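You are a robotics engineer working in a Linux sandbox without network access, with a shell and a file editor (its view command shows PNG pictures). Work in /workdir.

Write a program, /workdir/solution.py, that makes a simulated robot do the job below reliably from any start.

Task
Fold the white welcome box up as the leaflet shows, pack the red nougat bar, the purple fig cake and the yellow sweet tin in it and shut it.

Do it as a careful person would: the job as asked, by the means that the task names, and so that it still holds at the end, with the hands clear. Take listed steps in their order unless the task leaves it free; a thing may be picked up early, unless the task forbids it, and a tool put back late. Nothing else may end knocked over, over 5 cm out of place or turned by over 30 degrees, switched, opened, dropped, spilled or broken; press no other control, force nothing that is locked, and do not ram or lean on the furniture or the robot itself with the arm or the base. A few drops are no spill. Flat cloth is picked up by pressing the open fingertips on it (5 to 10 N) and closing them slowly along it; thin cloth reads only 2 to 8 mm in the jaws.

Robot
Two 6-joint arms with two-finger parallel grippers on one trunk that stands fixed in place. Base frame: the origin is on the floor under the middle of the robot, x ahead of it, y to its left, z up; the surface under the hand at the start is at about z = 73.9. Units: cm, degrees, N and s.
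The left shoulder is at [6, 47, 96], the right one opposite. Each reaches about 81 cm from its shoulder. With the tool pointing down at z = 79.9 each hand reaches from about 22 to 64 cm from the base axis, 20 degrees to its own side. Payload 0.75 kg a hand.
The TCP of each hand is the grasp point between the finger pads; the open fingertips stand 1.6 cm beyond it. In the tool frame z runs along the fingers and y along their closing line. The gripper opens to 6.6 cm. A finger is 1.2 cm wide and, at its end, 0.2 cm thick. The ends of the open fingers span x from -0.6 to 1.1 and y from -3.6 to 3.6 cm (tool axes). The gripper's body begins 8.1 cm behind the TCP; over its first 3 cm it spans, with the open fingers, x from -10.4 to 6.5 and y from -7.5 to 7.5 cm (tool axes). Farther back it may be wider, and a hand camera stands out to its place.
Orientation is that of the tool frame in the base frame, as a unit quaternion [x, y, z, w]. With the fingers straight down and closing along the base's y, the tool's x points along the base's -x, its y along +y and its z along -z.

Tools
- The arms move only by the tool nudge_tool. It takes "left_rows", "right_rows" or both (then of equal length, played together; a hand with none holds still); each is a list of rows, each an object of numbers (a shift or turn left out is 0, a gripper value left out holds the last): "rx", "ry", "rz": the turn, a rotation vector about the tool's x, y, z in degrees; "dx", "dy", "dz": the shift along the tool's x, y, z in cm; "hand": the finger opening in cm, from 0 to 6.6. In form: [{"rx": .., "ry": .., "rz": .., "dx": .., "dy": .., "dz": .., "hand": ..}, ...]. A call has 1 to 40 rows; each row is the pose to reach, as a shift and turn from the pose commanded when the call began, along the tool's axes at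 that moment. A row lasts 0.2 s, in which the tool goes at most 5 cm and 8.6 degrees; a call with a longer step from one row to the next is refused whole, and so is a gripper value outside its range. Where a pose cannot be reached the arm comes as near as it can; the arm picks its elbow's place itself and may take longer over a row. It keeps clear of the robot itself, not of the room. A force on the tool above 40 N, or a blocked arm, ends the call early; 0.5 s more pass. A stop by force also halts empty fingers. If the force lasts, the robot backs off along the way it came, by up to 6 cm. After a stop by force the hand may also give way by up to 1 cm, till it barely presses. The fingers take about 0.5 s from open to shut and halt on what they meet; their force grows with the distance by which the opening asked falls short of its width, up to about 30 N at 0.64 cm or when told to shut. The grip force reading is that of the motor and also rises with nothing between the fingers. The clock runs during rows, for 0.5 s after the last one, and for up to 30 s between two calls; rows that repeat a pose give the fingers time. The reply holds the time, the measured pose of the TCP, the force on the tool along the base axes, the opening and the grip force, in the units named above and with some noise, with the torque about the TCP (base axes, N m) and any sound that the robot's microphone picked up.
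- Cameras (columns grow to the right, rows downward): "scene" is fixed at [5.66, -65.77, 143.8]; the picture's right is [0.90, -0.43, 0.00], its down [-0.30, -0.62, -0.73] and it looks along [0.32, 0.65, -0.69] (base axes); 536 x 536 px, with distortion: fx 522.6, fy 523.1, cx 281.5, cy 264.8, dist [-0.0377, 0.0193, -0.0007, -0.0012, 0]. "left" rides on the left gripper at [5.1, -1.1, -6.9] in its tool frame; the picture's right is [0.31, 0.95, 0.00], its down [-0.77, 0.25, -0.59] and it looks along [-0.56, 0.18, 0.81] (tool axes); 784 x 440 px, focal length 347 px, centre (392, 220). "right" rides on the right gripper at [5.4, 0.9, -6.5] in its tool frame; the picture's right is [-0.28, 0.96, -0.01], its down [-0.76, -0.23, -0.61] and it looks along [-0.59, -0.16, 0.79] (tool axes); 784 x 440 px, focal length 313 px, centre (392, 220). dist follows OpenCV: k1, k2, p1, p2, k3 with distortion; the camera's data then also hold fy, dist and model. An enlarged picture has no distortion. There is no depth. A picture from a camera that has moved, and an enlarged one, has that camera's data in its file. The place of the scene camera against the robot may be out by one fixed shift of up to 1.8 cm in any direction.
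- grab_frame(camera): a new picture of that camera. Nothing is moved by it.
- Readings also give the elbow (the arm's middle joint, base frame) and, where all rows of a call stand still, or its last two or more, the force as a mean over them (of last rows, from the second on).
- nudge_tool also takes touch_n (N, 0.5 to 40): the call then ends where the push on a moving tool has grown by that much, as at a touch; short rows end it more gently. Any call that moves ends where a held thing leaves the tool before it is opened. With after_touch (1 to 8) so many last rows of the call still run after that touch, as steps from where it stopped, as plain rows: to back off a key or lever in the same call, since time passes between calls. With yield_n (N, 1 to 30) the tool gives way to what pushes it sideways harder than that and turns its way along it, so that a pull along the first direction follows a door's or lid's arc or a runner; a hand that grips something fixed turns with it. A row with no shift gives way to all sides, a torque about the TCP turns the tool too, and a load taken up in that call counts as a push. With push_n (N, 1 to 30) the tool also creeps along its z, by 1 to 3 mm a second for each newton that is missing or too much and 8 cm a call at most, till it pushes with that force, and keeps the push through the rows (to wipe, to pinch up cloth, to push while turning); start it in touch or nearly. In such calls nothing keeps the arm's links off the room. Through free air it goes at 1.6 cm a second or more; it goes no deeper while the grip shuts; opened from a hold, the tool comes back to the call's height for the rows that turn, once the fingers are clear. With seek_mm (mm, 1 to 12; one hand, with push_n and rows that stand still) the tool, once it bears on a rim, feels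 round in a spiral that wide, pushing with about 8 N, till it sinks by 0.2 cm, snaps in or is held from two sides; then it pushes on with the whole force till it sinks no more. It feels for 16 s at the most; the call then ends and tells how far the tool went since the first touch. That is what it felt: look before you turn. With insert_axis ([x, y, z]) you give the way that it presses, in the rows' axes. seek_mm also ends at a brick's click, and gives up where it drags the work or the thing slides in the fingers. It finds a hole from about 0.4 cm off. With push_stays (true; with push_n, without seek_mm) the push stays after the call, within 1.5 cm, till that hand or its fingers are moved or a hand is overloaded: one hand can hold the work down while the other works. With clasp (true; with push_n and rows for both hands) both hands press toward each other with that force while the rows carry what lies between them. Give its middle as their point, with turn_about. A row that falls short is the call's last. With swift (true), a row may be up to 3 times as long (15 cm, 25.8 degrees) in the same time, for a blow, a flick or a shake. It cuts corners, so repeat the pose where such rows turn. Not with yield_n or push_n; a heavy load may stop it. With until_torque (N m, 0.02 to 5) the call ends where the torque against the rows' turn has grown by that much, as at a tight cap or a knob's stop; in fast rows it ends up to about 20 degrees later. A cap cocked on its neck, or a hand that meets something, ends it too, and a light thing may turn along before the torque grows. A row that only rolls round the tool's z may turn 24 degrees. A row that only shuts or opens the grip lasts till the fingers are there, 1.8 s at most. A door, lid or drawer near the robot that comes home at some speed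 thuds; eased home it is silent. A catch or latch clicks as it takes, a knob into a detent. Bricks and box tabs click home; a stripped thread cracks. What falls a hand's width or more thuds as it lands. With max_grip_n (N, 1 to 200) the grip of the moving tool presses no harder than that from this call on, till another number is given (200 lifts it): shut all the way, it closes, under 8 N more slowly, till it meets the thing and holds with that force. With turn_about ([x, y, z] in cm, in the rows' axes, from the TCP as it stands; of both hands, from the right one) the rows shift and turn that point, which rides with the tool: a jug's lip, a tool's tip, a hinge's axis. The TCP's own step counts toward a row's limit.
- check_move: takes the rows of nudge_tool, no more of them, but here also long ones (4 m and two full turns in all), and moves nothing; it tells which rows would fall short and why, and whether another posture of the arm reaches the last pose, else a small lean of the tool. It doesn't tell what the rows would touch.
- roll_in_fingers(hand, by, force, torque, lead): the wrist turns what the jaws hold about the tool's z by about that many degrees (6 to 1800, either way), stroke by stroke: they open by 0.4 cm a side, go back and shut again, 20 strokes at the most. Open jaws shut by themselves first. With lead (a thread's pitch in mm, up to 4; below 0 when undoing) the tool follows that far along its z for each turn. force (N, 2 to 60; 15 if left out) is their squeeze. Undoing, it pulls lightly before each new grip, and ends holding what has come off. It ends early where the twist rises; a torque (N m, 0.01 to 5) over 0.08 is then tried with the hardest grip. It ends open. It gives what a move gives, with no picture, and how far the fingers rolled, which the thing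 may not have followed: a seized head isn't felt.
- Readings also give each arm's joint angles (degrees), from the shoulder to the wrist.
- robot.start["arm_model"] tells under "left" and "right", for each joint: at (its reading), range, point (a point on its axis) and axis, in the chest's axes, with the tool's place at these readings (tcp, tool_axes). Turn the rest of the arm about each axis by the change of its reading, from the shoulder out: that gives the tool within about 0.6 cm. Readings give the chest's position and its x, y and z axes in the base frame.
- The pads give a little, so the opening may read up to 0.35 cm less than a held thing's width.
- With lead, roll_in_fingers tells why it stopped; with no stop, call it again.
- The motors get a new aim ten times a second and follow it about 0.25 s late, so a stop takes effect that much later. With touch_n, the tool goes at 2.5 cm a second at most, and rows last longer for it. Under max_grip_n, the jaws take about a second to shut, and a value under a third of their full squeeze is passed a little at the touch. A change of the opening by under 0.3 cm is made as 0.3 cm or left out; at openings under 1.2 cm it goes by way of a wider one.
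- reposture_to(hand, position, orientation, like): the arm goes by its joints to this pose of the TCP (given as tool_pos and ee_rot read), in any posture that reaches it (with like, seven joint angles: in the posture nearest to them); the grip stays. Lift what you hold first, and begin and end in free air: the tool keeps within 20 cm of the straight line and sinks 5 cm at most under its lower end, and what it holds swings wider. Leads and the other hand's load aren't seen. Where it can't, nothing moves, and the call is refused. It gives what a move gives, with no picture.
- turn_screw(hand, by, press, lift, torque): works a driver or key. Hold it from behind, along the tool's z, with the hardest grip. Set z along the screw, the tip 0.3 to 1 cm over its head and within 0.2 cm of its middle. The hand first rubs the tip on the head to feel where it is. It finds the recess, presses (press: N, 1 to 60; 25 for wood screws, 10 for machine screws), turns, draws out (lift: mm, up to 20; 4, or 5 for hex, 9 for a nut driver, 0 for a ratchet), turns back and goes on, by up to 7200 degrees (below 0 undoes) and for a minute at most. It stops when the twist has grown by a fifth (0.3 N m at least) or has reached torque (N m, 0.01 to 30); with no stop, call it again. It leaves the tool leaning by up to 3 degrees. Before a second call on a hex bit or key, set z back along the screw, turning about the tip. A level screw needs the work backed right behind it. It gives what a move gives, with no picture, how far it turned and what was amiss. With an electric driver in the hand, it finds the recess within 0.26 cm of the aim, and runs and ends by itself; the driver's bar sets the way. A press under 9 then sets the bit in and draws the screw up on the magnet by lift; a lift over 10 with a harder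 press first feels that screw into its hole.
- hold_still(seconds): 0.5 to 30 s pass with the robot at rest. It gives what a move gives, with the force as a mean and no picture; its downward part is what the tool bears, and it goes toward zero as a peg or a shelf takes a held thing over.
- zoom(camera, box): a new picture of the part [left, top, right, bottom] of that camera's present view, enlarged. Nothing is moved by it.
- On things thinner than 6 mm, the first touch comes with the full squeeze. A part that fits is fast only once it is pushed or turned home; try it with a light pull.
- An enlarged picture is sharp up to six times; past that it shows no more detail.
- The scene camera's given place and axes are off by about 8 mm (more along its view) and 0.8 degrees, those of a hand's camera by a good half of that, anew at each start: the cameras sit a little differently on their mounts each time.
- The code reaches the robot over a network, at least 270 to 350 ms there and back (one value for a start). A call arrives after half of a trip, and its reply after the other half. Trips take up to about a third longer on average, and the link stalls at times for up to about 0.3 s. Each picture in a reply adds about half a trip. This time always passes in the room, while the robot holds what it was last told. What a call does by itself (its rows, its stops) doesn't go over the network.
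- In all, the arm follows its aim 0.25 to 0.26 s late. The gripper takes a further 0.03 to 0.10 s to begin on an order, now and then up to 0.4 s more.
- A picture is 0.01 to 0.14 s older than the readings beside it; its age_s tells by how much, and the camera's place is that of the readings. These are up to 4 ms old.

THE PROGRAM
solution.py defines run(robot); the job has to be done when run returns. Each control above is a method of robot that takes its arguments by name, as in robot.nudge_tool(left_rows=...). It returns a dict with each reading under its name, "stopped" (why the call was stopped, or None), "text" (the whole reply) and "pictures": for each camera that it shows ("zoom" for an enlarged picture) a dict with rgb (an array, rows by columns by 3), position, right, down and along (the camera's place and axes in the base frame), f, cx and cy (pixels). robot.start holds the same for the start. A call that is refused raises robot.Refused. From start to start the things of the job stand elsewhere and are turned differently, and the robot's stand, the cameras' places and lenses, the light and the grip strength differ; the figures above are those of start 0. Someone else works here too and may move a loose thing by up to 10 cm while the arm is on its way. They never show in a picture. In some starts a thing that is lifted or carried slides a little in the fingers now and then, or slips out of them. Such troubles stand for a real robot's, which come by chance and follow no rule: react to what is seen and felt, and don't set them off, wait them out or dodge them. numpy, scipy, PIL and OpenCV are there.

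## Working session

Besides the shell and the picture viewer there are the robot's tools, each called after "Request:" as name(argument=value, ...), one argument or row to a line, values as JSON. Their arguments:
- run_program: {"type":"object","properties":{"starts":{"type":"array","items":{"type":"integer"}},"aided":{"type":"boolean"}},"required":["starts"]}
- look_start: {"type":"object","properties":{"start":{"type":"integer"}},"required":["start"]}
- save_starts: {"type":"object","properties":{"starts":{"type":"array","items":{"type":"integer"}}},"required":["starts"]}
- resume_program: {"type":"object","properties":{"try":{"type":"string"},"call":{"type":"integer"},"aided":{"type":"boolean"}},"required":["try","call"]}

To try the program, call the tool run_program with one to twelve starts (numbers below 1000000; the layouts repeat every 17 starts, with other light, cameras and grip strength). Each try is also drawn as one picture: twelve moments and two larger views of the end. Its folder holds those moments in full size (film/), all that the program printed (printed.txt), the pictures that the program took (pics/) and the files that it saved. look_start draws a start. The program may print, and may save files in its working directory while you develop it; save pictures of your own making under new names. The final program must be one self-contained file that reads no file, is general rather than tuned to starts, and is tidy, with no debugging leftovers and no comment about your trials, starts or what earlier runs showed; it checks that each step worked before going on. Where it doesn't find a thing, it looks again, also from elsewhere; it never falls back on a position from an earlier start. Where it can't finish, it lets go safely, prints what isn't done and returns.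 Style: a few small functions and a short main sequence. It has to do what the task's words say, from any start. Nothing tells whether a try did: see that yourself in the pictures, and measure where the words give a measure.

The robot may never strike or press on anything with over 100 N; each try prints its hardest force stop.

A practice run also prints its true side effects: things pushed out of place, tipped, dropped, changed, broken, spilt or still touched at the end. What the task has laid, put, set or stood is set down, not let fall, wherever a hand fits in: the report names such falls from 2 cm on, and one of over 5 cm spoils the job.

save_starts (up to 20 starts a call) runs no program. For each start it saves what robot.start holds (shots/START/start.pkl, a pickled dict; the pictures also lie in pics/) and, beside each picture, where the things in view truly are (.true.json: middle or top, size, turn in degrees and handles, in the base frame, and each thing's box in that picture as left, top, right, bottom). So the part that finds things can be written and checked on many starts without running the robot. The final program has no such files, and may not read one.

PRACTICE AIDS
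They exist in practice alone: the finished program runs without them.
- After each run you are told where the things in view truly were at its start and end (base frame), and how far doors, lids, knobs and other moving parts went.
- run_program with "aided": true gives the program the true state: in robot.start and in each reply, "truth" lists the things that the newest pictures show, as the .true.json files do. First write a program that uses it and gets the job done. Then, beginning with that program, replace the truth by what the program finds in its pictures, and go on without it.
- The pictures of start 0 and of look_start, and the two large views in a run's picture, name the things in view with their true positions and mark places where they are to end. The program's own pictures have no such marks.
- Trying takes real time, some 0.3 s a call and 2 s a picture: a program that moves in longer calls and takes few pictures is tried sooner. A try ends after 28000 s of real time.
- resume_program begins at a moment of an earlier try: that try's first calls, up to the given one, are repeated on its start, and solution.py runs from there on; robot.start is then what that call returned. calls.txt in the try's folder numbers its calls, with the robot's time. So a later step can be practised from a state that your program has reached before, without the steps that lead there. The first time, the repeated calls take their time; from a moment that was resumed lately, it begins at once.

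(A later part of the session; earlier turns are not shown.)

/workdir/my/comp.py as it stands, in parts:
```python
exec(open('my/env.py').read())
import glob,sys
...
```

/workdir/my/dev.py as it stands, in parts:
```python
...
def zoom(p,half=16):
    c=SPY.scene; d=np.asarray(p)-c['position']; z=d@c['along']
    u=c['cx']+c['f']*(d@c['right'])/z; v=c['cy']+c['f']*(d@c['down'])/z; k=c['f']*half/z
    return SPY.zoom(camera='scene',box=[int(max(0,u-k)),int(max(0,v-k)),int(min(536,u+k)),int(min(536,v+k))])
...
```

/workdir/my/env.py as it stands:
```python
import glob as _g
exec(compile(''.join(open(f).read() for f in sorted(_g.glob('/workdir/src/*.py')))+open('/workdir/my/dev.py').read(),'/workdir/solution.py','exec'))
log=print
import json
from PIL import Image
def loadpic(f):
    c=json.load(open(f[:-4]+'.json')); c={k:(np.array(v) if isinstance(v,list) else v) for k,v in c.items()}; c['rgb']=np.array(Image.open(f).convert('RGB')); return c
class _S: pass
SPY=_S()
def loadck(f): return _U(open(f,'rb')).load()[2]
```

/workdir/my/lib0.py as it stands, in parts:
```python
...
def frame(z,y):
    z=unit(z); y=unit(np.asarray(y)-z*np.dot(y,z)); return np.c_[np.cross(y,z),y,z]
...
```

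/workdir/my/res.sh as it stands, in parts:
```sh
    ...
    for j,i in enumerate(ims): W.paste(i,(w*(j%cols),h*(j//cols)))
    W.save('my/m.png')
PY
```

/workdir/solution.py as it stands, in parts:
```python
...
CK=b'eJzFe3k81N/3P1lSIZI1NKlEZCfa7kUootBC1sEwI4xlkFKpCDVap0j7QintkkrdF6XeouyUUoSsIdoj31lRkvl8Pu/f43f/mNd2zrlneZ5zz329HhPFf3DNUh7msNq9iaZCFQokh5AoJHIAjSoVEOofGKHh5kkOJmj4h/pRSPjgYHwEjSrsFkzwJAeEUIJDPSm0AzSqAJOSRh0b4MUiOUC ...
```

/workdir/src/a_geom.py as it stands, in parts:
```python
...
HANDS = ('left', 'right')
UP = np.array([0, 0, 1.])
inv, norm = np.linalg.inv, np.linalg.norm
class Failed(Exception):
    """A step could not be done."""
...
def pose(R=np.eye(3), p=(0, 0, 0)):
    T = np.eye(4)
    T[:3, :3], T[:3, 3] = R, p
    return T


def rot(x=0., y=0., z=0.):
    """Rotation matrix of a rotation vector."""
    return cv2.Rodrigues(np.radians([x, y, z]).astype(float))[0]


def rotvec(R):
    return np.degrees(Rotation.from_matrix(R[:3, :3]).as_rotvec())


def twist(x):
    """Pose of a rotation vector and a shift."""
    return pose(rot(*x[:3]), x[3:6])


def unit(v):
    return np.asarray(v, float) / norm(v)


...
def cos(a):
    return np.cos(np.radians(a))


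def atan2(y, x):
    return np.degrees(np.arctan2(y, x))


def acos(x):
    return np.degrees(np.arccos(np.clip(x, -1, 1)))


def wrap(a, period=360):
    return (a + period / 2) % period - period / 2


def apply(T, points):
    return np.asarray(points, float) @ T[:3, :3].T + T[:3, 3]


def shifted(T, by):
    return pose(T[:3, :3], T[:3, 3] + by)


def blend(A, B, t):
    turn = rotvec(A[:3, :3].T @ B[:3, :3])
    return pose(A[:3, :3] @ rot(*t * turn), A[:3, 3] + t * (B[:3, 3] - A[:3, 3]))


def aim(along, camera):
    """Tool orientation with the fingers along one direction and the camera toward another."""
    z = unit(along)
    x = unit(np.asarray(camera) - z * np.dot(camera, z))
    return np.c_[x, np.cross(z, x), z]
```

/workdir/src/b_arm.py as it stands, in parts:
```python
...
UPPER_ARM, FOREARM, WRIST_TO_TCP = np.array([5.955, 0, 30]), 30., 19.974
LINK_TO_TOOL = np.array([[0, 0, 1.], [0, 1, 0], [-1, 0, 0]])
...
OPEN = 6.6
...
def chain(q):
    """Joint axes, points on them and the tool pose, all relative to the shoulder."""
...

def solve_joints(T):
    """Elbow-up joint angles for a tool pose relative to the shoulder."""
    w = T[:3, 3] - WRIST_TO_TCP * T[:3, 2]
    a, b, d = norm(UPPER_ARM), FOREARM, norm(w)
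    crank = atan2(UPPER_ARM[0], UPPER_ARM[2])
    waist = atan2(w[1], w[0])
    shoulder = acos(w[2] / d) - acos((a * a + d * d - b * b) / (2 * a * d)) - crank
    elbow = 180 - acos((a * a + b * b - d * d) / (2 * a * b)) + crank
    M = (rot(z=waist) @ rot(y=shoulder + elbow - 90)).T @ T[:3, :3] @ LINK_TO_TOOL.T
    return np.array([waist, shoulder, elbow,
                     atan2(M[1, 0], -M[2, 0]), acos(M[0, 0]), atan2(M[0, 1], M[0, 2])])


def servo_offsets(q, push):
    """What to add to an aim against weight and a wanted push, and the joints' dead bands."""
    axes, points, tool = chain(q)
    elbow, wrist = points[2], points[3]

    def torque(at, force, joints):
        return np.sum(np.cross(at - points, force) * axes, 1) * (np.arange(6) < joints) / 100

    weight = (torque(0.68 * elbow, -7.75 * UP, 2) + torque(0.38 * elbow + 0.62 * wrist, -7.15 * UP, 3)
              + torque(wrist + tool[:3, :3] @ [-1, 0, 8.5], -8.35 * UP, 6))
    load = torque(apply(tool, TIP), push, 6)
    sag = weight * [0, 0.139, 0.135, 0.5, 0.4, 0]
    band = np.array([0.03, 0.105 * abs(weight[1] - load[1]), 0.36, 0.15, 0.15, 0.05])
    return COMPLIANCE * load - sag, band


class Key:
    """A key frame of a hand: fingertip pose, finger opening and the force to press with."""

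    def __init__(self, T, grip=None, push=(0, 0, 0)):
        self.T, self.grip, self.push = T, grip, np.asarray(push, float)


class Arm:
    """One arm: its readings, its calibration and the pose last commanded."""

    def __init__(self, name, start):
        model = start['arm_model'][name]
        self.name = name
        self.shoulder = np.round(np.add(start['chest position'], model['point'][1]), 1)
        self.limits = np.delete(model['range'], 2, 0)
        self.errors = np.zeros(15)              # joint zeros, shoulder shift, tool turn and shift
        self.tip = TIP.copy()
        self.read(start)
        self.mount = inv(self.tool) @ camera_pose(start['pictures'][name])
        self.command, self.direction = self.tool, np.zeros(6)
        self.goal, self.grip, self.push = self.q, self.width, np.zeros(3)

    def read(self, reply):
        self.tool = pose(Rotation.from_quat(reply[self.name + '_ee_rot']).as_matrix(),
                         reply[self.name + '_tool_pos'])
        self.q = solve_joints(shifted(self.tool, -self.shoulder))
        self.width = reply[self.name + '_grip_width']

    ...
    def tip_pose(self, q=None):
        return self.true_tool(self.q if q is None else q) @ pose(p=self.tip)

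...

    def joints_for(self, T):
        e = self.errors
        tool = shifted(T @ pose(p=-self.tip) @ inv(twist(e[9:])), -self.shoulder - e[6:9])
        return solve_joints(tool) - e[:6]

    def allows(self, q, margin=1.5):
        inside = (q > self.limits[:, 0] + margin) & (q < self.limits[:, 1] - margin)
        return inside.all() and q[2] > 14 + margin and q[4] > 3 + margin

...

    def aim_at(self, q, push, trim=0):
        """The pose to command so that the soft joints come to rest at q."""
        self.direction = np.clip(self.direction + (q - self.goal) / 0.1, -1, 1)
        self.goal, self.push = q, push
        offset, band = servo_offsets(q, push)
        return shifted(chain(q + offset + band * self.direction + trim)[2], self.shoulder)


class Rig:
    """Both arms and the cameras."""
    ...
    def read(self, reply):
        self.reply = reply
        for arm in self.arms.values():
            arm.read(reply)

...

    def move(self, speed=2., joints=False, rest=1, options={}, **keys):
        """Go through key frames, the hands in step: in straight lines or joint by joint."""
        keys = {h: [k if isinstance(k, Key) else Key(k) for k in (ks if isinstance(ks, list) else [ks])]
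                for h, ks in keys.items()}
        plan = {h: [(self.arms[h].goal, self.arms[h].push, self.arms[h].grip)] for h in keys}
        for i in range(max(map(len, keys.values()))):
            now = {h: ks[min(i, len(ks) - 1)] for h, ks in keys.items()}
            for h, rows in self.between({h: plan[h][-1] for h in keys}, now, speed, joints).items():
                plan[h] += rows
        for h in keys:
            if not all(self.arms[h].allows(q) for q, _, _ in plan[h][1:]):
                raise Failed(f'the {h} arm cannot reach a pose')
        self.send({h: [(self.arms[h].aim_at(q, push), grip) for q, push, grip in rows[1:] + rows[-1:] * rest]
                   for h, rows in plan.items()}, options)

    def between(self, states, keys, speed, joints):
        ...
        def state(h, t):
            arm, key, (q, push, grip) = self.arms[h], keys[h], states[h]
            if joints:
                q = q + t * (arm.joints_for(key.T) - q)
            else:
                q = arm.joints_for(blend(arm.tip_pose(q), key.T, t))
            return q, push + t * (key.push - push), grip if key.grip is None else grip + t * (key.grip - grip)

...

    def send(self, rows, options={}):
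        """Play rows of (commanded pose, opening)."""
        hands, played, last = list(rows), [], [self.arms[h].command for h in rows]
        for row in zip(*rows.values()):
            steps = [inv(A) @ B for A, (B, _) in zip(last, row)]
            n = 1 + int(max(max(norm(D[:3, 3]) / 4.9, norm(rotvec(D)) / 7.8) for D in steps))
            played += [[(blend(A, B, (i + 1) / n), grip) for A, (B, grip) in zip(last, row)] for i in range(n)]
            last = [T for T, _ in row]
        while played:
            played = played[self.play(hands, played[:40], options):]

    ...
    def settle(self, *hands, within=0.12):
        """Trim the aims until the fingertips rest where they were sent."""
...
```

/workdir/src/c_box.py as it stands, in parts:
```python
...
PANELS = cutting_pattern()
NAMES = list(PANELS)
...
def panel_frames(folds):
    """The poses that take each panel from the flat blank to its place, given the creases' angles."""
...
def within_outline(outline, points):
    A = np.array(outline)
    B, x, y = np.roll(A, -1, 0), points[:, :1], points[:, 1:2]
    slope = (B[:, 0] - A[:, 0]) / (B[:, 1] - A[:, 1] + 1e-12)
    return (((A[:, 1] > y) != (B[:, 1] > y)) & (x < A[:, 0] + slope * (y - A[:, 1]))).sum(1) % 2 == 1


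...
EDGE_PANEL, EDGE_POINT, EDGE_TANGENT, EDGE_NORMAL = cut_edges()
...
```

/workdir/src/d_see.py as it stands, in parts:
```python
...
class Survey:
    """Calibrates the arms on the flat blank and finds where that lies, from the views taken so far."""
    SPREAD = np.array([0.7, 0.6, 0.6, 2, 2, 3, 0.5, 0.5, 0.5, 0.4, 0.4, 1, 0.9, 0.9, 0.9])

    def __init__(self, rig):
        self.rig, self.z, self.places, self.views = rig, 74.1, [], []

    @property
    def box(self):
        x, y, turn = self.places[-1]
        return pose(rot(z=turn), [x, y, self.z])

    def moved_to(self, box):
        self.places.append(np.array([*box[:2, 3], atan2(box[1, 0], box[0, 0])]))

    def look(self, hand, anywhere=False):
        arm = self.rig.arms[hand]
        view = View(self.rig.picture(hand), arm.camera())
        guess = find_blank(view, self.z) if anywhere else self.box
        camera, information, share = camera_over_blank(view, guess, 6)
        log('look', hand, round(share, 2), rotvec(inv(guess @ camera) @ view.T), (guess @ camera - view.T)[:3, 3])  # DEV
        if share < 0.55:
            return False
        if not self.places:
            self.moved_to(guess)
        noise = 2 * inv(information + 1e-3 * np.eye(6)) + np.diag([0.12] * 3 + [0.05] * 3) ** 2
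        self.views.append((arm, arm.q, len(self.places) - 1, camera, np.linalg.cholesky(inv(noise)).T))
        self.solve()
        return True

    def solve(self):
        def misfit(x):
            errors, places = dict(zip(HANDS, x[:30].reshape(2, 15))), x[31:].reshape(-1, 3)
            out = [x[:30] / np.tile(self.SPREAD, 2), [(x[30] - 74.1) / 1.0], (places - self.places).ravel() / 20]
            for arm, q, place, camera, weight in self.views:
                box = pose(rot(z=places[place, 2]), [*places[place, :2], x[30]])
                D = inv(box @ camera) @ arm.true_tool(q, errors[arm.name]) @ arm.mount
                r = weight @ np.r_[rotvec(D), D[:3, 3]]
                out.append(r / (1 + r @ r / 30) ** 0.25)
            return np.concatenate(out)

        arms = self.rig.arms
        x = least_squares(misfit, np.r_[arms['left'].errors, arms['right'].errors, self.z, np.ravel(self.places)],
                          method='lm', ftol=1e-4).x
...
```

```bash
cd /workdir
python3 - <<'E'
s=open('src/b_arm.py').read()
a=s.index("def solve_joints(T):"); b=s.index("def servo_offsets")
s=s[:a]+'''def other_wrist(q):
    """The joint angles that give the same pose with the wrist bent the other way."""
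    return np.r_[q[:3], wrap(q[3] + 180), -q[4], wrap(q[5] + 180)]


def solve_joints(T, near=np.zeros(6)):
    """Elbow-up joint angles for a tool pose relative to the shoulder."""
    w = T[:3, 3] - WRIST_TO_TCP * T[:3, 2]
    a, b, d = norm(UPPER_ARM), FOREARM, norm(w)
    crank = atan2(UPPER_ARM[0], UPPER_ARM[2])
    waist = atan2(w[1], w[0])
    shoulder = acos(w[2] / d) - acos((a * a + d * d - b * b) / (2 * a * d)) - crank
    elbow = 180 - acos((a * a + b * b - d * d) / (2 * a * b)) + crank
    M = (rot(z=waist) @ rot(y=shoulder + elbow - 90)).T @ T[:3, :3] @ LINK_TO_TOOL.T
    q = np.array([waist, shoulder, elbow, atan2(M[1, 0], -M[2, 0]), acos(M[0, 0]), atan2(M[0, 1], M[0, 2])])
    return q if abs(wrap(q[3] - near[3])) <= 90 else other_wrist(q)


'''+s[b:]
s=s.replace("self.q = solve_joints(shifted(self.tool, -self.shoulder))","self.q = solve_joints(shifted(self.tool, -self.shoulder), np.delete(reply[self.name + '_joint angles'], 2))")
a=s.index("    def joints_for(self, T):"); b=s.index("    def aim_at(")
s=s[:a]+'''    @property
    def target(self):
        return self.tip_pose(self.goal)

    def joints_for(self, T, near=np.zeros(6)):
        e = self.errors
        tool = shifted(T @ pose(p=-self.tip) @ inv(twist(e[9:])), -self.shoulder - e[6:9])
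        return solve_joints(tool, near) - e[:6]

    def room(self, q):
        """How far the joints are from their limits and the arm from being stretched out."""
        return min((q - self.limits[:, 0]).min(), (self.limits[:, 1] - q).min(), q[2] - 14)

    def posture_for(self, poses):
        """The joint angles at the first pose from which the arm follows the others best, and the room left."""
        def room(q):
            least = np.inf
            for T in poses:
                q = self.joints_for(T, q)
                least = min(least, self.room(q) - abs(q[3]) / 100)
            return least

        q = self.joints_for(poses[0])
        return max(((k, room(k)) for k in (q, other_wrist(q))), key=lambda option: option[1])

    def reaches(self, *poses):
        return self.posture_for(poses)[1] > 4

'''+s[b:]
s=s.replace("if not all(self.arms[h].allows(q) for q, _, _ in plan[h][1:]):","if min(self.arms[h].room(q) for q, _, _ in plan[h][1:]) < 1.5:")
s=s.replace("q = q + t * (arm.joints_for(key.T) - q)","q = q + t * (arm.joints_for(key.T, key.near) - q)")
s=s.replace("q = arm.joints_for(blend(arm.tip_pose(q), key.T, t))","q = arm.joints_for(blend(arm.tip_pose(q), key.T, t), q)")
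s=s.replace('''    def __init__(self, T, grip=None, push=(0, 0, 0)):
        self.T, self.grip, self.push = T, grip, np.asarray(push, float)''','''    def __init__(self, T, grip=None, push=(0, 0, 0), near=np.zeros(6)):
        self.T, self.grip, self.push, self.near = T, grip, np.asarray(push, float), near''')
open('src/b_arm.py','w').write(s)
E
python3 - <<'E'
import json,glob
import numpy as np
for s in range(17):
    t={}
    for f in glob.glob(f'/workdir/shots/{s}/pics/*.true.json'):
        for x in json.load(open(f))['things']: t[x['name']]=x
    o=f'{s:2d} '
    for n,x in sorted(t.items(),key=lambda k:k[0][::-1]):
        if not n.startswith('white welcome box '): o+=f"{n.split()[-1]}({x['centre'][0]:.0f},{x['centre'][1]:.0f},{x['yaw']:.0f}) "
    print(o)
print([ (n,x) for n,x in t.items() if 'leaf' in n or 'dish' in n])
E
```

```text
 0 cake(50,8,-93) dish(57,23,-35) ball(57,23,145) tin(40,20,60) leaflet(64,-22,-98) box(29,-6,151) 
 1 cake(44,10,175) dish(61,10,-72) ball(61,10,108) tin(32,8,10) bar(38,26,-131) box(41,-24,162) 
 2 cake(48,22,66) tin(40,11,51) bar(33,12,-111) box(43,-12,155) 
 3 cake(38,10,109) dish(51,13,-76) ball(51,13,104) tin(40,22,32) bar(22,13,67) box(31,-18,170) 
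 4 cake(43,16,82) tin(43,25,-114) bar(28,14,-113) box(37,-11,-161) 
 5 cake(44,10,17) tin(35,9,-111) bar(28,9,-108) box(44,-16,-173) 
 6 cake(44,22,-20) tin(30,12,32) bar(54,18,81) box(42,-13,167) 
 7 cake(46,24,109) dish(63,21,-64) ball(63,21,116) tin(42,12,78) bar(27,25,-54) box(35,-17,-158) 
 8 cake(45,18,172) tin(45,11,-64) bar(35,8,68) box(42,-15,146) 
 9 cake(34,17,-64) ball(53,32,104) tin(56,17,165) bar(28,28,-92) box(38,-11,-153) 
10 cake(37,7,56) dish(56,27,-128) ball(56,27,52) tin(47,4,115) bar(31,22,84) box(47,-20,-174) 
11 cake(32,43,-91) ball(55,32,118) tin(33,30,93) bar(23,25,-79) box(32,-6,-180) 
12 cake(34,12,117) dish(50,16,-137) ball(50,16,43) tin(48,-2,-72) bar(24,2,150) leaflet(64,-42,-84) box(32,-22,-161) 
13 cake(41,32,62) tin(41,22,-151) bar(27,33,-117) box(36,-1,162) 
14 cake(41,28,-84) tin(38,14,-48) bar(31,13,-54) box(41,-13,177) 
15 cake(38,25,17) tin(43,13,-154) bar(30,10,-117) box(38,-13,165) 
16 cake(46,16,77) tin(33,29,-43) bar(57,5,102) box(32,-11,-179) 
[]
```

Request:
save_starts(
  starts=[17,18,19,20,21,22,23,24,25,26,27,28,29,30,31,32,33,37,46,45],
)

```text
shots/17: start.pkl, pics/000_scene.true.json, pics/000_right.true.json, pics/000_left.true.json
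shots/18: start.pkl, pics/000_scene.true.json, pics/000_right.true.json, pics/000_left.true.json
shots/19: start.pkl, pics/000_scene.true.json, pics/000_right.true.json, pics/000_left.true.json
shots/20: start.pkl, pics/000_scene.true.json, pics/000_right.true.json, pics/000_left.true.json
shots/21: start.pkl, pics/000_scene.true.json, pics/000_right.true.json, pics/000_left.true.json
shots/22: start.pkl, pics/000_scene.true.json, pics/000_right.true.json, pics/000_left.true.json
shots/23: start.pkl, pics/000_scene.true.json, pics/000_right.true.json, pics/000_left.true.json
shots/24: start.pkl, pics/000_scene.true.json, pics/000_right.true.json, pics/000_left.true.json
shots/25: start.pkl, pics/000_scene.true.json, pics/000_right.true.json, pics/000_left.true.json
shots/26: start.pkl, pics/000_scene.true.json, pics/000_right.true.json, pics/000_left.true.json
shots/27: start.pkl, pics/000_scene.true.json, pics/000_right.true.json, pics/000_left.true.json
shots/28: start.pkl, pics/000_scene.true.json, pics/000_right.true.json, pics/000_left.true.json
shots/29: start.pkl, pics/000_scene.true.json, pics/000_right.true.json, pics/000_left.true.json
shots/30: start.pkl, pics/000_scene.true.json, pics/000_right.true.json, pics/000_left.true.json
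shots/31: start.pkl, pics/000_scene.true.json, pics/000_right.true.json, pics/000_left.true.json
shots/32: start.pkl, pics/000_scene.true.json, pics/000_right.true.json, pics/000_left.true.json
shots/33: start.pkl, pics/000_scene.true.json, pics/000_right.true.json, pics/000_left.true.json
shots/37: start.pkl, pics/000_scene.true.json, pics/000_right.true.json, pics/000_left.true.json
shots/46: start.pkl, pics/000_scene.true.json, pics/000_right.true.json, pics/000_left.true.json
shots/45: start.pkl, pics/000_scene.true.json, pics/000_right.true.json, pics/000_left.true.json
```

```bash
cd /workdir && cat > my/lay.py <<'E'
import json,glob,sys,os
for s in sorted(map(int,os.listdir('/workdir/shots')),key=lambda s:(s%17,s)):
    t={}
    for f in glob.glob(f'/workdir/shots/{s}/pics/*.true.json'):
        for x in json.load(open(f))['things']: t[x['name']]=x
    o=f'{s:2d} '
    for n,x in sorted(t.items(),key=lambda k:k[0][::-1]):
        if not n.startswith('white welcome box '): o+=f"{n.split()[-1]}({x['centre'][0]:.0f},{x['centre'][1]:.0f},{x['yaw']:.0f}) "
        if 'dish' in n or 'leaf' in n: sz=globals().setdefault('S',{}).setdefault(n,set()).add(tuple(x['size']))
    if s>=17: print(o)
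print(S)
E
python3 my/lay.py; cat my/tiles.py
```

```text
17 cake(50,8,-93) dish(57,23,-35) ball(57,23,145) tin(40,20,60) bar(33,35,-46) box(29,-6,151) 
18 cake(44,10,175) ball(61,10,108) tin(32,8,10) bar(38,26,-131) box(41,-24,162) 
19 cake(48,22,66) tin(40,11,51) bar(33,12,-111) box(43,-12,155) 
20 cake(38,10,109) dish(51,13,-76) ball(51,13,104) tin(40,22,32) bar(22,13,67) box(31,-18,170) 
37 cake(38,10,109) ball(51,13,104) tin(40,22,32) bar(22,13,67) leaflet(59,-30,-93) box(31,-18,170) 
21 cake(43,16,82) tin(43,25,-114) bar(28,14,-113) box(37,-11,-161) 
22 cake(44,10,17) dish(57,15,-160) ball(57,15,20) tin(35,9,-111) bar(28,9,-108) box(44,-16,-173) 
23 cake(39,17,-20) tin(25,7,32) bar(49,13,81) leaflet(66,-13,-86) box(37,-18,167) 
24 cake(52,20,109) dish(68,16,-64) ball(68,16,116) tin(47,8,78) bar(32,20,-54) box(40,-22,-158) 
25 cake(45,18,172) tin(45,11,-64) bar(35,8,68) box(42,-15,146) 
26 cake(34,17,-64) dish(53,32,-76) ball(53,32,104) tin(56,17,165) bar(28,28,-92) box(38,-11,-153) 
27 cake(37,7,56) dish(56,27,-128) ball(56,27,52) tin(47,4,115) bar(31,22,84) box(47,-20,-174) 
28 cake(32,43,-91) ball(55,32,118) tin(33,30,93) bar(23,25,-79) box(32,-6,-180) 
45 cake(32,43,-91) ball(55,32,118) tin(33,30,93) bar(23,25,-79) box(32,-6,-180) 
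29 cake(39,16,117) ball(55,21,43) tin(53,3,-72) bar(29,7,150) box(38,-18,-161) 
46 cake(39,16,117) ball(55,21,43) tin(53,3,-72) bar(29,7,150) box(38,-18,-161) 
30 cake(41,32,62) tin(41,22,-151) bar(27,33,-117) box(36,-1,162) 
31 cake(41,28,-84) dish(59,14,-101) ball(59,14,79) tin(38,14,-48) bar(31,13,-54) box(41,-13,177) 
32 cake(38,25,17) dish(57,21,-49) ball(57,21,131) tin(43,13,-154) bar(30,10,-117) box(38,-13,165) 
33 cake(46,16,77) ball(66,17,153) tin(33,29,-43) bar(57,5,102) box(32,-11,-179) 
{'blue trinket dish': {(10.0, 10.0, 2.0)}, 'box leaflet': {(42.0, 19.3, 26.5)}}
import pickle,numpy as np,cv2
Z=pickle.load(open('runs/006_start11/tiles.pkl','rb'))
S=30; g=np.mgrid[-16*S:16*S,-38*S:23*S]/S
P=np.stack([g[0]+31.9,g[1]-5.5,0*g[0]+74.0],-1)
W=np.zeros(g.shape[1:]+(3,),'uint8')
for c in Z:
    d=P-c['position']; z=d@c['along']; u=(c['cx']+c['f']*(d@c['right'])/z).astype('f'); v=(c['cy']+c['f']*(d@c['down'])/z).astype('f')
    im=cv2.remap(c['rgb'],u,v,cv2.INTER_CUBIC); m=(u>2)&(u<533)&(v>2)&(v<533); W[m]=im[m]
cv2.imwrite('my/top.png',W[...,::-1])
```

```bash
cd /workdir && cat > my/rect.py <<'E'
exec(open('my/env.py').read())
S=3; g=np.mgrid[75*S:5*S:-1,50*S:-60*S:-1]/S; ims=[]
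for s in list(range(17))+[23]:
    st=pickle.load(open(f'shots/{s}/start.pkl','rb')); c=st['pictures']['scene']
    z0=[x for x in json.load(open(f'shots/{s}/pics/000_scene.true.json'))['things'] if x['name']=='white welcome box'][0]['centre'][2]
    P=np.stack([g[0],g[1],0*g[0]+z0],-1)
    d=P-c['position']; z=d@c['along']; u=(c['cx']+c['f']*(d@c['right'])/z).astype('f'); v=(c['cy']+c['f']*(d@c['down'])/z).astype('f')
    im=cv2.remap(c['rgb'],u,v,cv2.INTER_LINEAR)
    px=lambda x,y:(int((50-y)*S),int((75-x)*S))
    for x in (50,55): cv2.line(im,px(x,50),px(x,-60),(255,0,0))
    for p in PANELS.values(): cv2.polylines(im,[np.array([px(33+x,-7+y) for x,y in p[3]])],True,(0,0,255))
    cv2.putText(im,str(s),(3,15),0,.5,(255,255,0)); ims.append(im)
W=np.concatenate([np.concatenate(ims[i:i+6],1) for i in (0,6,12)]); cv2.imwrite('my/m.png',W[...,::-1])
E
python3 my/rect.py
```

```text
(no output)
```

View /workdir/my/m.png

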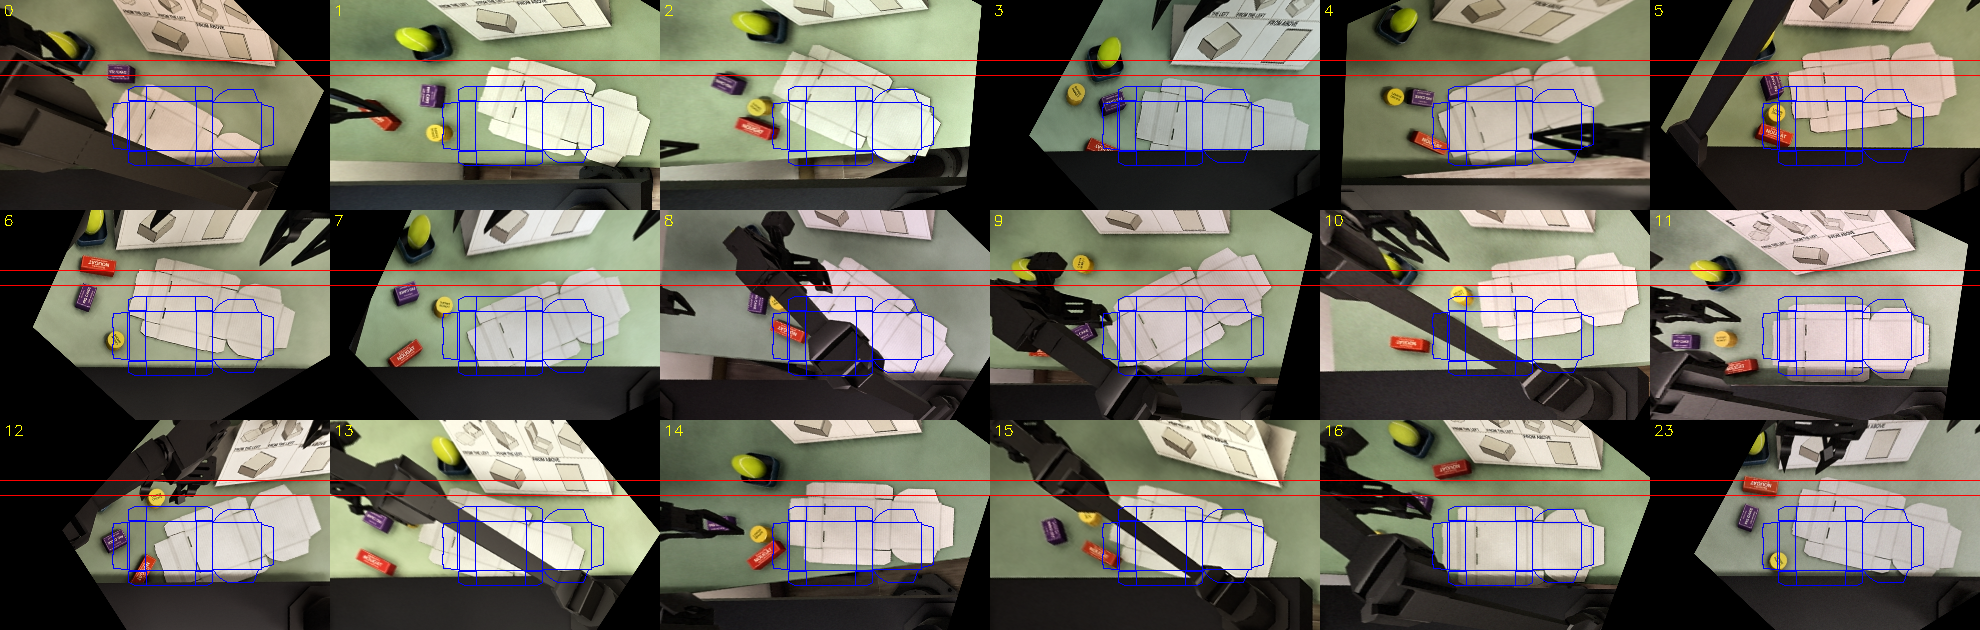

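```bash
cd /workdir && python3 - <<'E'
s=open('src/b_arm.py').read()
a=s.index("class Key:"); b=s.index("class Arm:")
s=s[:a]+'''class Key:
    """A key frame of a hand: fingertip pose, opening, force to press with, cm per row and, if set, the joints."""

    def __init__(self, T, grip=None, push=(0, 0, 0), speed=None, q=None):
        self.T, self.grip, self.push, self.speed, self.q = T, grip, np.asarray(push, float), speed, q


'''+s[b:]
a=s.index("    def move(self"); b=s.index("    def send(")
s=s[:a]+'''    def move(self, speed=2., rest=1, options={}, **keys):
        """Take the fingertips through key frames in straight lines, the hands in step."""
        keys = {h: [k if isinstance(k, Key) else Key(k) for k in (ks if isinstance(ks, list) else [ks])]
                for h, ks in keys.items()}
        plan = {h: [(self.arms[h].goal, self.arms[h].push, self.arms[h].grip)] for h in keys}
        for i in range(max(map(len, keys.values()))):
            now = {h: ks[min(i, len(ks) - 1)] for h, ks in keys.items()}
            n = max(self.arms[h].rows_needed(plan[h][-1], key, key.speed or speed) for h, key in now.items())
            for h, key in now.items():
                plan[h] += self.arms[h].way(plan[h][-1], key, n)
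        for h in keys:
            if min(self.arms[h].room(q) for q, _, _ in plan[h][1:]) < 1.5:
                raise Failed(f'the {h} arm cannot reach a pose')
        self.send({h: [(self.arms[h].aim_at(q, push), grip) for q, push, grip in rows[1:] + rows[-1:] * rest]
                   for h, rows in plan.items()}, options)

    def travel(self, hand, poses, grip, height):
        """Go up to a height, across and down to the first of some poses, in a posture that suits them all."""
        arm = self.arms[hand]
        start, end = (shifted(T, max(height - T[2, 3], 0) * UP) for T in (arm.target, poses[0]))
        q = arm.posture_for([end, blend(end, poses[0], 0.5), *poses])[0]
        self.move(**{hand: [start, Key(end, grip, speed=4, q=q), poses[0]]})

'''+s[b:]
s=s.replace('''    def aim_at(self''','''    def way(self, state, key, n):
        """n rows of (joints, push, opening) from such a state to a key frame."""
        (q, push, grip), start, rows = state, self.tip_pose(state[0]), []
        for t in np.arange(1, n + 1) / n:
            T = blend(start, key.T, t)
            if key.q is None:
                q = self.joints_for(T, q)
            else:
                q = self.slide_to(state[0] + t * (key.q - state[0]), T[:3, 3])
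            rows.append((q, push + t * (key.push - push), grip if key.grip is None else grip + t * (key.grip - grip)))
        return rows

    def slide_to(self, q, point):
        """Bring the fingertips to a point with the wrist held stiff."""
        for _ in range(4):
            axes, points, tool = chain(q)
            J = np.radians(np.cross(axes[:3], tool[:3, 3] - points[:3])).T
            q = q + np.r_[np.linalg.solve(J.T @ J + 1e-3 * np.eye(3), J.T @ (point - self.tip_pose(q)[:3, 3])), 0, 0, 0]
        return q

    def rows_needed(self, state, key, speed):
        probe = [state[0]] + [q for q, _, _ in self.way(state, key, 4)]
        steps = [(inv(self.tip_pose(a)) @ self.tip_pose(b), abs(b - a).max()) for a, b in zip(probe, probe[1:])]
        return int(0.99 + 4 * max(max(norm(D[:3, 3]) / speed, norm(rotvec(D)) / min(7, 2 + 3 * speed), turn / 12, 0.1)
                                  for D, turn in steps))

    def aim_at(self''')
open('src/b_arm.py','w').write(s)
E
cat >> src/c_box.py <<'E'
class Box:
    """Where the box is believed to be and how far its creases are folded."""

    def __init__(self, T):
        self.T, self.folds = T, dict.fromkeys(NAMES[1:], 0.)

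    def level(self, z):
        return self.T[2, 3] + z

    def panel(self, name, folds={}):
        return self.T @ panel_frames({**self.folds, **folds})[NAMES.index(name)]

    def crease(self, name, along=0.):
        """A frame on a panel's crease, x pointing along the panel as it lay flat."""
        parent, point, (x, y), _ = PANELS[name]
        return self.panel(parent) @ pose(rot(z=atan2(x, -y)), [*(point + along * np.abs([x, y])), 0])


E
cat > src/f_fold.py <<'E'
# ---------------------------------------------------------------- folding

def finger_at(R, point, grip):
    """Pose of the hand whose finger on the -x side has its tip at a point."""
    return pose(R, point + np.sign(R[0, 1]) * R[:, 1] * grip / 2)


def on_panel(point, along, flip):
    """A grip on the faces of the flat blank: where the tips are and where they point."""
    z = unit([*along, 0])
    return pose(aim(z, flip * np.cross(UP, z)), [*point, 0])


def pin(rig, box, hand, at, lean=(0, 0), force=15):
    """Hold the box down with the open fingertips."""
    T = box.T @ pose(aim([*lean, -1], [0, -1 if hand == 'right' else 1, 0]), [*at, 0.3 + 0.5 * norm(lean)])
    rig.travel(hand, [shifted(T, UP), T], OPEN, box.level(9))
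    rig.move(speed=0.4, **{hand: [Key(T, push=-share * force * UP) for share in (0, 0.3, 1)]})


def prise(rig, box, hand, name, along, length, facing, lift):
    """Pin the card inside a crease with one finger, take the panel's edge with the other and roll the hand."""
    C = box.crease(name, along)
    span = length * cos(box.folds[name])

    def key(tilt, back, width, grip, force, z=0.3):
        R = rot(y=-tilt) @ aim(-UP, [0, facing, 0])
        return Key(C @ finger_at(R, [-back, 0, z], width), grip, -force * UP)

    wide = min(span + 1.45, OPEN)
    rig.travel(hand, [key(a, 1.15, wide, wide, 0, 1).T for a in (-3.5, 20, 45)], wide, box.level(7))
    rig.settle(hand)
    rig.move(speed=0.3, **{hand: [key(-3.5, 1.15, wide, wide, force) for force in (0, 4, 10, 20)]})
    rig.move(rest=2, **{hand: key(-3.5, 0.85, span + 0.85, span + 0.45, 20)})
    if lift:
        rig.move(speed=0.6, **{hand: [key(a, 0.85 - a / 100, span + 0.8 - a / 90, span + 0.45 - 0.31 * (a // 17), 20)
                                      for a in range(0, 46, 3)]})
        truth()  # DEV
        rig.move(speed=0.6, **{hand: [key(45, 0.4, span + 0.3, None, 0, 0.6), key(40, 1, wide, wide, 0, 1.5)]})
    else:
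        rig.move(speed=0.6, **{hand: [key(10, 0.8, span + 0.6, span + 0.45, 20), key(20, 0.7, span + 0.4, span, 20),
                                      key(15, 0.6, 0.7 * span, 0.7 * span - 0.2, 15), key(0, 0.6, 1.2, 1.2, 10)]})
        truth()  # DEV


def bend(rig, box, hand, name, grasp, stages):
    """Grip a panel by its faces and take it through stages of fold angles, then let go."""
    arm, poses, now = rig.arms[hand], [], {k: box.folds[k] for k in stages[0]}
    rig.move(speed=0.6, rest=3, **{hand: [box.panel(name) @ grasp, Key(box.panel(name) @ grasp, 0)]})
    for stage in stages:
        n = 1 + int(max(abs(stage[k] - now[k]) for k in now) / 13)
        poses = [box.panel(name, {k: now[k] + t * (stage[k] - now[k]) for k in now}) @ grasp
                 for t in np.arange(1, n + 1) / n]
        rig.move(**{hand: poses})
        truth()  # DEV
        now = stage
    box.folds.update(now)
    rig.move(speed=1, **{hand: [Key(arm.target, grip) for grip in (1, 2, 2.5, 2.5)] + [arm.target @ pose(p=-5 * UP)]})


def raise_side(rig, box, sign):
    name = 'side+' if sign > 0 else 'side-'
    for _ in range(4):
        if box.folds[name] > 12:
            break
        prise(rig, box, 'right', name, -3, 5.15, -sign, True)
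        sense(rig, box, {name: 22})
    prise(rig, box, 'right', name, -3, 5.15, -sign, False)
    box.folds[name] = 85
    bend(rig, box, 'right', name, on_panel((sign * 9.45, -3), (-sign, 0), sign),
         [{name: a} for a in (134, 50, 134, 55, 134, 60, 134, 60, 134, 60, 134, 60, 134, 78)])
    sense(rig, box)


def tuck_ear(rig, box, hand, end, sign):
    side = 'side' + '-+'[sign > 0]
    name = ('front ear' if end > 0 else 'back ear') + side[-1]
    grasp = on_panel((sign * 11.6, end * 11.4), (-sign, -end * 0.2), 1 if hand == 'left' else -1)
    grasp = on_panel((sign * 11.6, end * 11.4), (-sign, -end * 0.2), -sign * end)
    stages = [{side: 87, name: a} for a in (130, 45, 130, 55, 130, 60, 130, 60, 130, 60, 130)] + [{side: 80, name: 76}]
    rig.travel(hand, [box.panel(name) @ grasp @ pose(p=-3 * UP)]
               + [box.panel(name, {name: a}) @ grasp for a in (0, 45, 90, 135)], 2.5, box.level(9))
    bend(rig, box, hand, name, grasp, stages)
    sense(rig, box)


E
cat >> my/dev.py <<'E'
GAUGE=[np.zeros(3)]
def true_pose(z):
    t={x['name'][18:]:x for x in SPY.truth if x['name'].startswith('white')}; f=truth(1)
    A=[[0,0]] if '' in t else []; Bp=[t['']['centre'][:2]] if '' in t else []
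    for n,p in (('left side',(8.15,0)),('right side',(-8.15,0)),('front wall',(0,8.65)),('back wall',(0,-8.65))):
        if n in t: A.append(p); Bp.append(t[n]['pivot'][:2])
    if 'lid flap' in t and abs(f.get('back',9))<3 and abs(f.get('lid',9))<3: A.append((0,-30.05)); Bp.append(t['lid flap']['pivot'][:2])
    A=np.array(A)@[1,1j]; Bp=np.array(Bp)@[1,1j]; r=np.sum((Bp-Bp.mean())*np.conj(A-A.mean())); r/=abs(r); c=Bp.mean()-r*A.mean()
    return pose(rot(z=np.degrees(np.angle(r))),[c.real,c.imag,z])
def true_sense(rig,box,expect={}):
    if DRY: box.folds.update(expect); return
    zoom(apply(box.T,[0,-5,3]),28); box.folds.update(truth())
    box.T=shifted(true_pose(box.T[2,3]),GAUGE[0])
DRY=False
if 'sense' not in globals(): sense=true_sense
E
cat > my/dry.py <<'E'
"""dry.py EXP.py CK.pkl : kinematic dry run with clearances"""
import sys
exec(open('/workdir/my/env.py').read())
DRY=True
def boxes(w):
    B=[((-2.4,1.4),(-7.5,7.5),(8.9,11.3)),((-11,-2),(-3.2,3.2),(10.5,15)),((3.3,6.5),(-2.3,2.3),(7.4,11.5)),((-3,3.5),(-3.7,3.7),(11,24))]
    for s in np.arange(0,9,1.):
        for k in (-1,1): B.append(((-min(.55+.42*(s+.5),3.2),.55+.19*min(s+.5,5)),tuple(sorted((k*w/2,k*(w/2+min(.15+.445*(s+.5),2.7))))),(s,s+1)))
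    B=np.array(B,float); B[:,2]=-B[:,2,::-1]; return B
def pts(B): return np.concatenate([np.stack(np.meshgrid(*[np.linspace(a,b,2+int((b-a)/1.5)) for a,b in bb]),-1).reshape(-1,3) for bb in B])
def sdf(B,P):
    d=np.maximum(B[None,:,:,0]-P[:,None],P[:,None]-B[None,:,:,1]); return (norm(np.maximum(d,0),axis=2)+np.minimum(d.max(2),0)).min(1)
G=np.mgrid[-14:14:.5,-35:20:.5].reshape(2,-1).T+.01
PP={n:np.r_[np.c_[G[within_outline(PANELS[n][3],G)],np.zeros(within_outline(PANELS[n][3],G).sum())],EDGE_POINT[EDGE_PANEL==NAMES.index(n)]] for n in NAMES}
def links(a,q):
    p=chain(q)[1]+a.shoulder; return np.r_[np.linspace(p[1],p[2],10),np.linspace(p[2],p[3],12)]
Q={h:[] for h in HANDS}; BOX=[None]; TOT=[0]
_aim=Arm.aim_at
def aim_at(s,q,push,trim=0): Q[s.name].append(q); return _aim(s,q,push,trim)
Arm.aim_at=aim_at
def send(rig,rows,options={}):
    import inspect
    fr=[f for f in inspect.stack()[2:] if f.function not in('<module>','main')]
    box=next((f.frame.f_locals['box'] for f in inspect.stack() if isinstance(f.frame.f_locals.get('box'),Box)),None)
    n=len(next(iter(rows.values()))); TOT[0]+=n*.2+.9
    m=dict(hands=99,table=99,plat=99,leaf=99,body=99,fing=99); who={}
    for i in range(n):
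        S={}
        for h,a in rig.arms.items():
            q=Q[h][i] if h in rows else a.goal; w=rows[h][i][1] if h in rows else a.grip
            T=a.tip_pose(q); B=boxes(max(w,0)); S[h]=(T,B,apply(T,pts(B)),links(a,q))
        (T1,B1,P1,L1),(T2,B2,P2,L2)=S.values()
        m['hands']=min(m['hands'],sdf(B1,apply(inv(T1),P2)).min(),sdf(B1,apply(inv(T1),L2)).min()-3.3,sdf(B2,apply(inv(T2),L1)).min()-3.3,norm(L1[:,None]-L2,axis=2).min()-6.6)
        for h in rows:
            T,B,P,L=S[h]; z0=box.T[2,3] if box else 74
            m['table']=min(m['table'],apply(T,pts(B[:4]))[:,2].min()-z0,L[:,2].min()-3.3-z0)
            m['plat']=min(m['plat'],np.maximum(P[:,0]-16,P[:,2]-84).min(),np.maximum(L[12:,0]-16,L[12:,2]-84).min()-3.3)
            A=np.r_[P,L+[3.3,0,0]]; m['leaf']=min(m['leaf'],np.max([50+(A[:,2]-z0)*.36-A[:,0],A[:,2]-z0-27,A[:,1]-12],0).min())
            if box:
                F=panel_frames(box.folds)
                for j,nm in enumerate(NAMES):
                    X=apply(inv(T)@box.T@F[j],PP[nm])
                    for k,bb in (('body',B[:4]),('fing',B[4:])):
                        d=sdf(bb,X).min()
                        if k=='body': d=min(d,norm(apply(inv(T),L)[:,None]-X[::5],axis=2).min()-3.3)
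                        if d<m[k]: m[k]=d; who[k]=nm
    o=' '.join(f"{k}={v:.1f}{who.get(k,'')}" for k,v in m.items() if v<(3 if k!='fing' else .6 if fr and fr[0].function=='travel' else -99))
    for h in rows:
        a=rig.arms[h]; q=np.array(Q[h]); r=min(a.room(x) for x in q); pm=abs(q[:,4]).min()
        if r<8: o+=f' {h} room={r:.0f} {np.round(min(q,key=a.room))}'
        if pm<10 and not(fr and fr[0].function=='travel'): o+=f' {h} pitch={pm:.0f}'
        a.q=a.goal; a.grip=rows[h][-1][1]; a.width=max(a.grip,.2); Q[h].clear()
    if o or '-v' in sys.argv: print('>'.join(f.function for f in fr[::-1]),''.join(h[0] for h in rows),n,o,[np.round(rig.arms[h].q).astype(int).tolist() for h in rows] if '-v' in sys.argv else '')
Rig.send=send; Rig.picture=lambda s,c:None
truth=lambda *a:{}; zoom=hzoom=show=lambda *a,**k:None; sense=true_sense
checkpoint=lambda n,s:print('--',n,'%.0fs'%TOT[0])
restore=lambda:loadck(sys.argv[2])
exec(open(sys.argv[1]).read())
try: main(None)
except Failed as e: print(traceback.format_exc()[-700:])
print('time',TOT)
E
cat > my/e6.py <<'E'
def main(robot):
    rig,sv=restore(); box=Box(sv.box); GAUGE[0]=np.array([-.54,0,0])
    def drag(x,y):
        pin(rig,box,'right',(0,-4),force=4); T=pose(p=[x,y,box.T[2,3]]); K=T@inv(box.T)@rig.arms['right'].target
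        rig.move(speed=1,right=[Key(K,push=-4*UP),K,shifted(K,3*UP)]); box.T=T; sense(rig,box)
    raise_side(rig,box,1)
    drag(36,-6)
    raise_side(rig,box,-1)
    drag(32,-4)
    checkpoint('sides',(rig,sv,box))
    pin(rig,box,'right',(0,-17),(0,.2))
    for s in (1,-1): tuck_ear(rig,box,'left',1,s)
    pin(rig,box,'left',(0,16.5),(0,-.2))
    for s in (1,-1): tuck_ear(rig,box,'right',-1,s)
    checkpoint('ears',(rig,sv,box))
E
time python3 my/dry.py my/e6.py runs/008_start11/ck_cal.pkl
```

```text
raise_side>prise>travel r 21 fing=0.5side+ 
raise_side>prise>travel r 16 fing=0.3side+ 
raise_side>bend r 11 table=2.1 body=2.1floor 
Traceback (most recent call last):
  File "/workdir/my/dry.py", line 59, in <module>
    try: main(None)
         ~~~~^^^^^^
  File "<string>", line 6, in main
  File "/workdir/solution.py", line 733, in raise_side
  File "/workdir/solution.py", line 717, in bend
  File "/workdir/solution.py", line 274, in move
    for arm in self.arms.values():
        ^^^^^^^^^^^^^^^^^^^^^^^^^^
Failed: the right arm cannot reach a pose

time [31.700000000000006]
real	0m2.525s
user	0m2.530s
sys	0m0.162s
```

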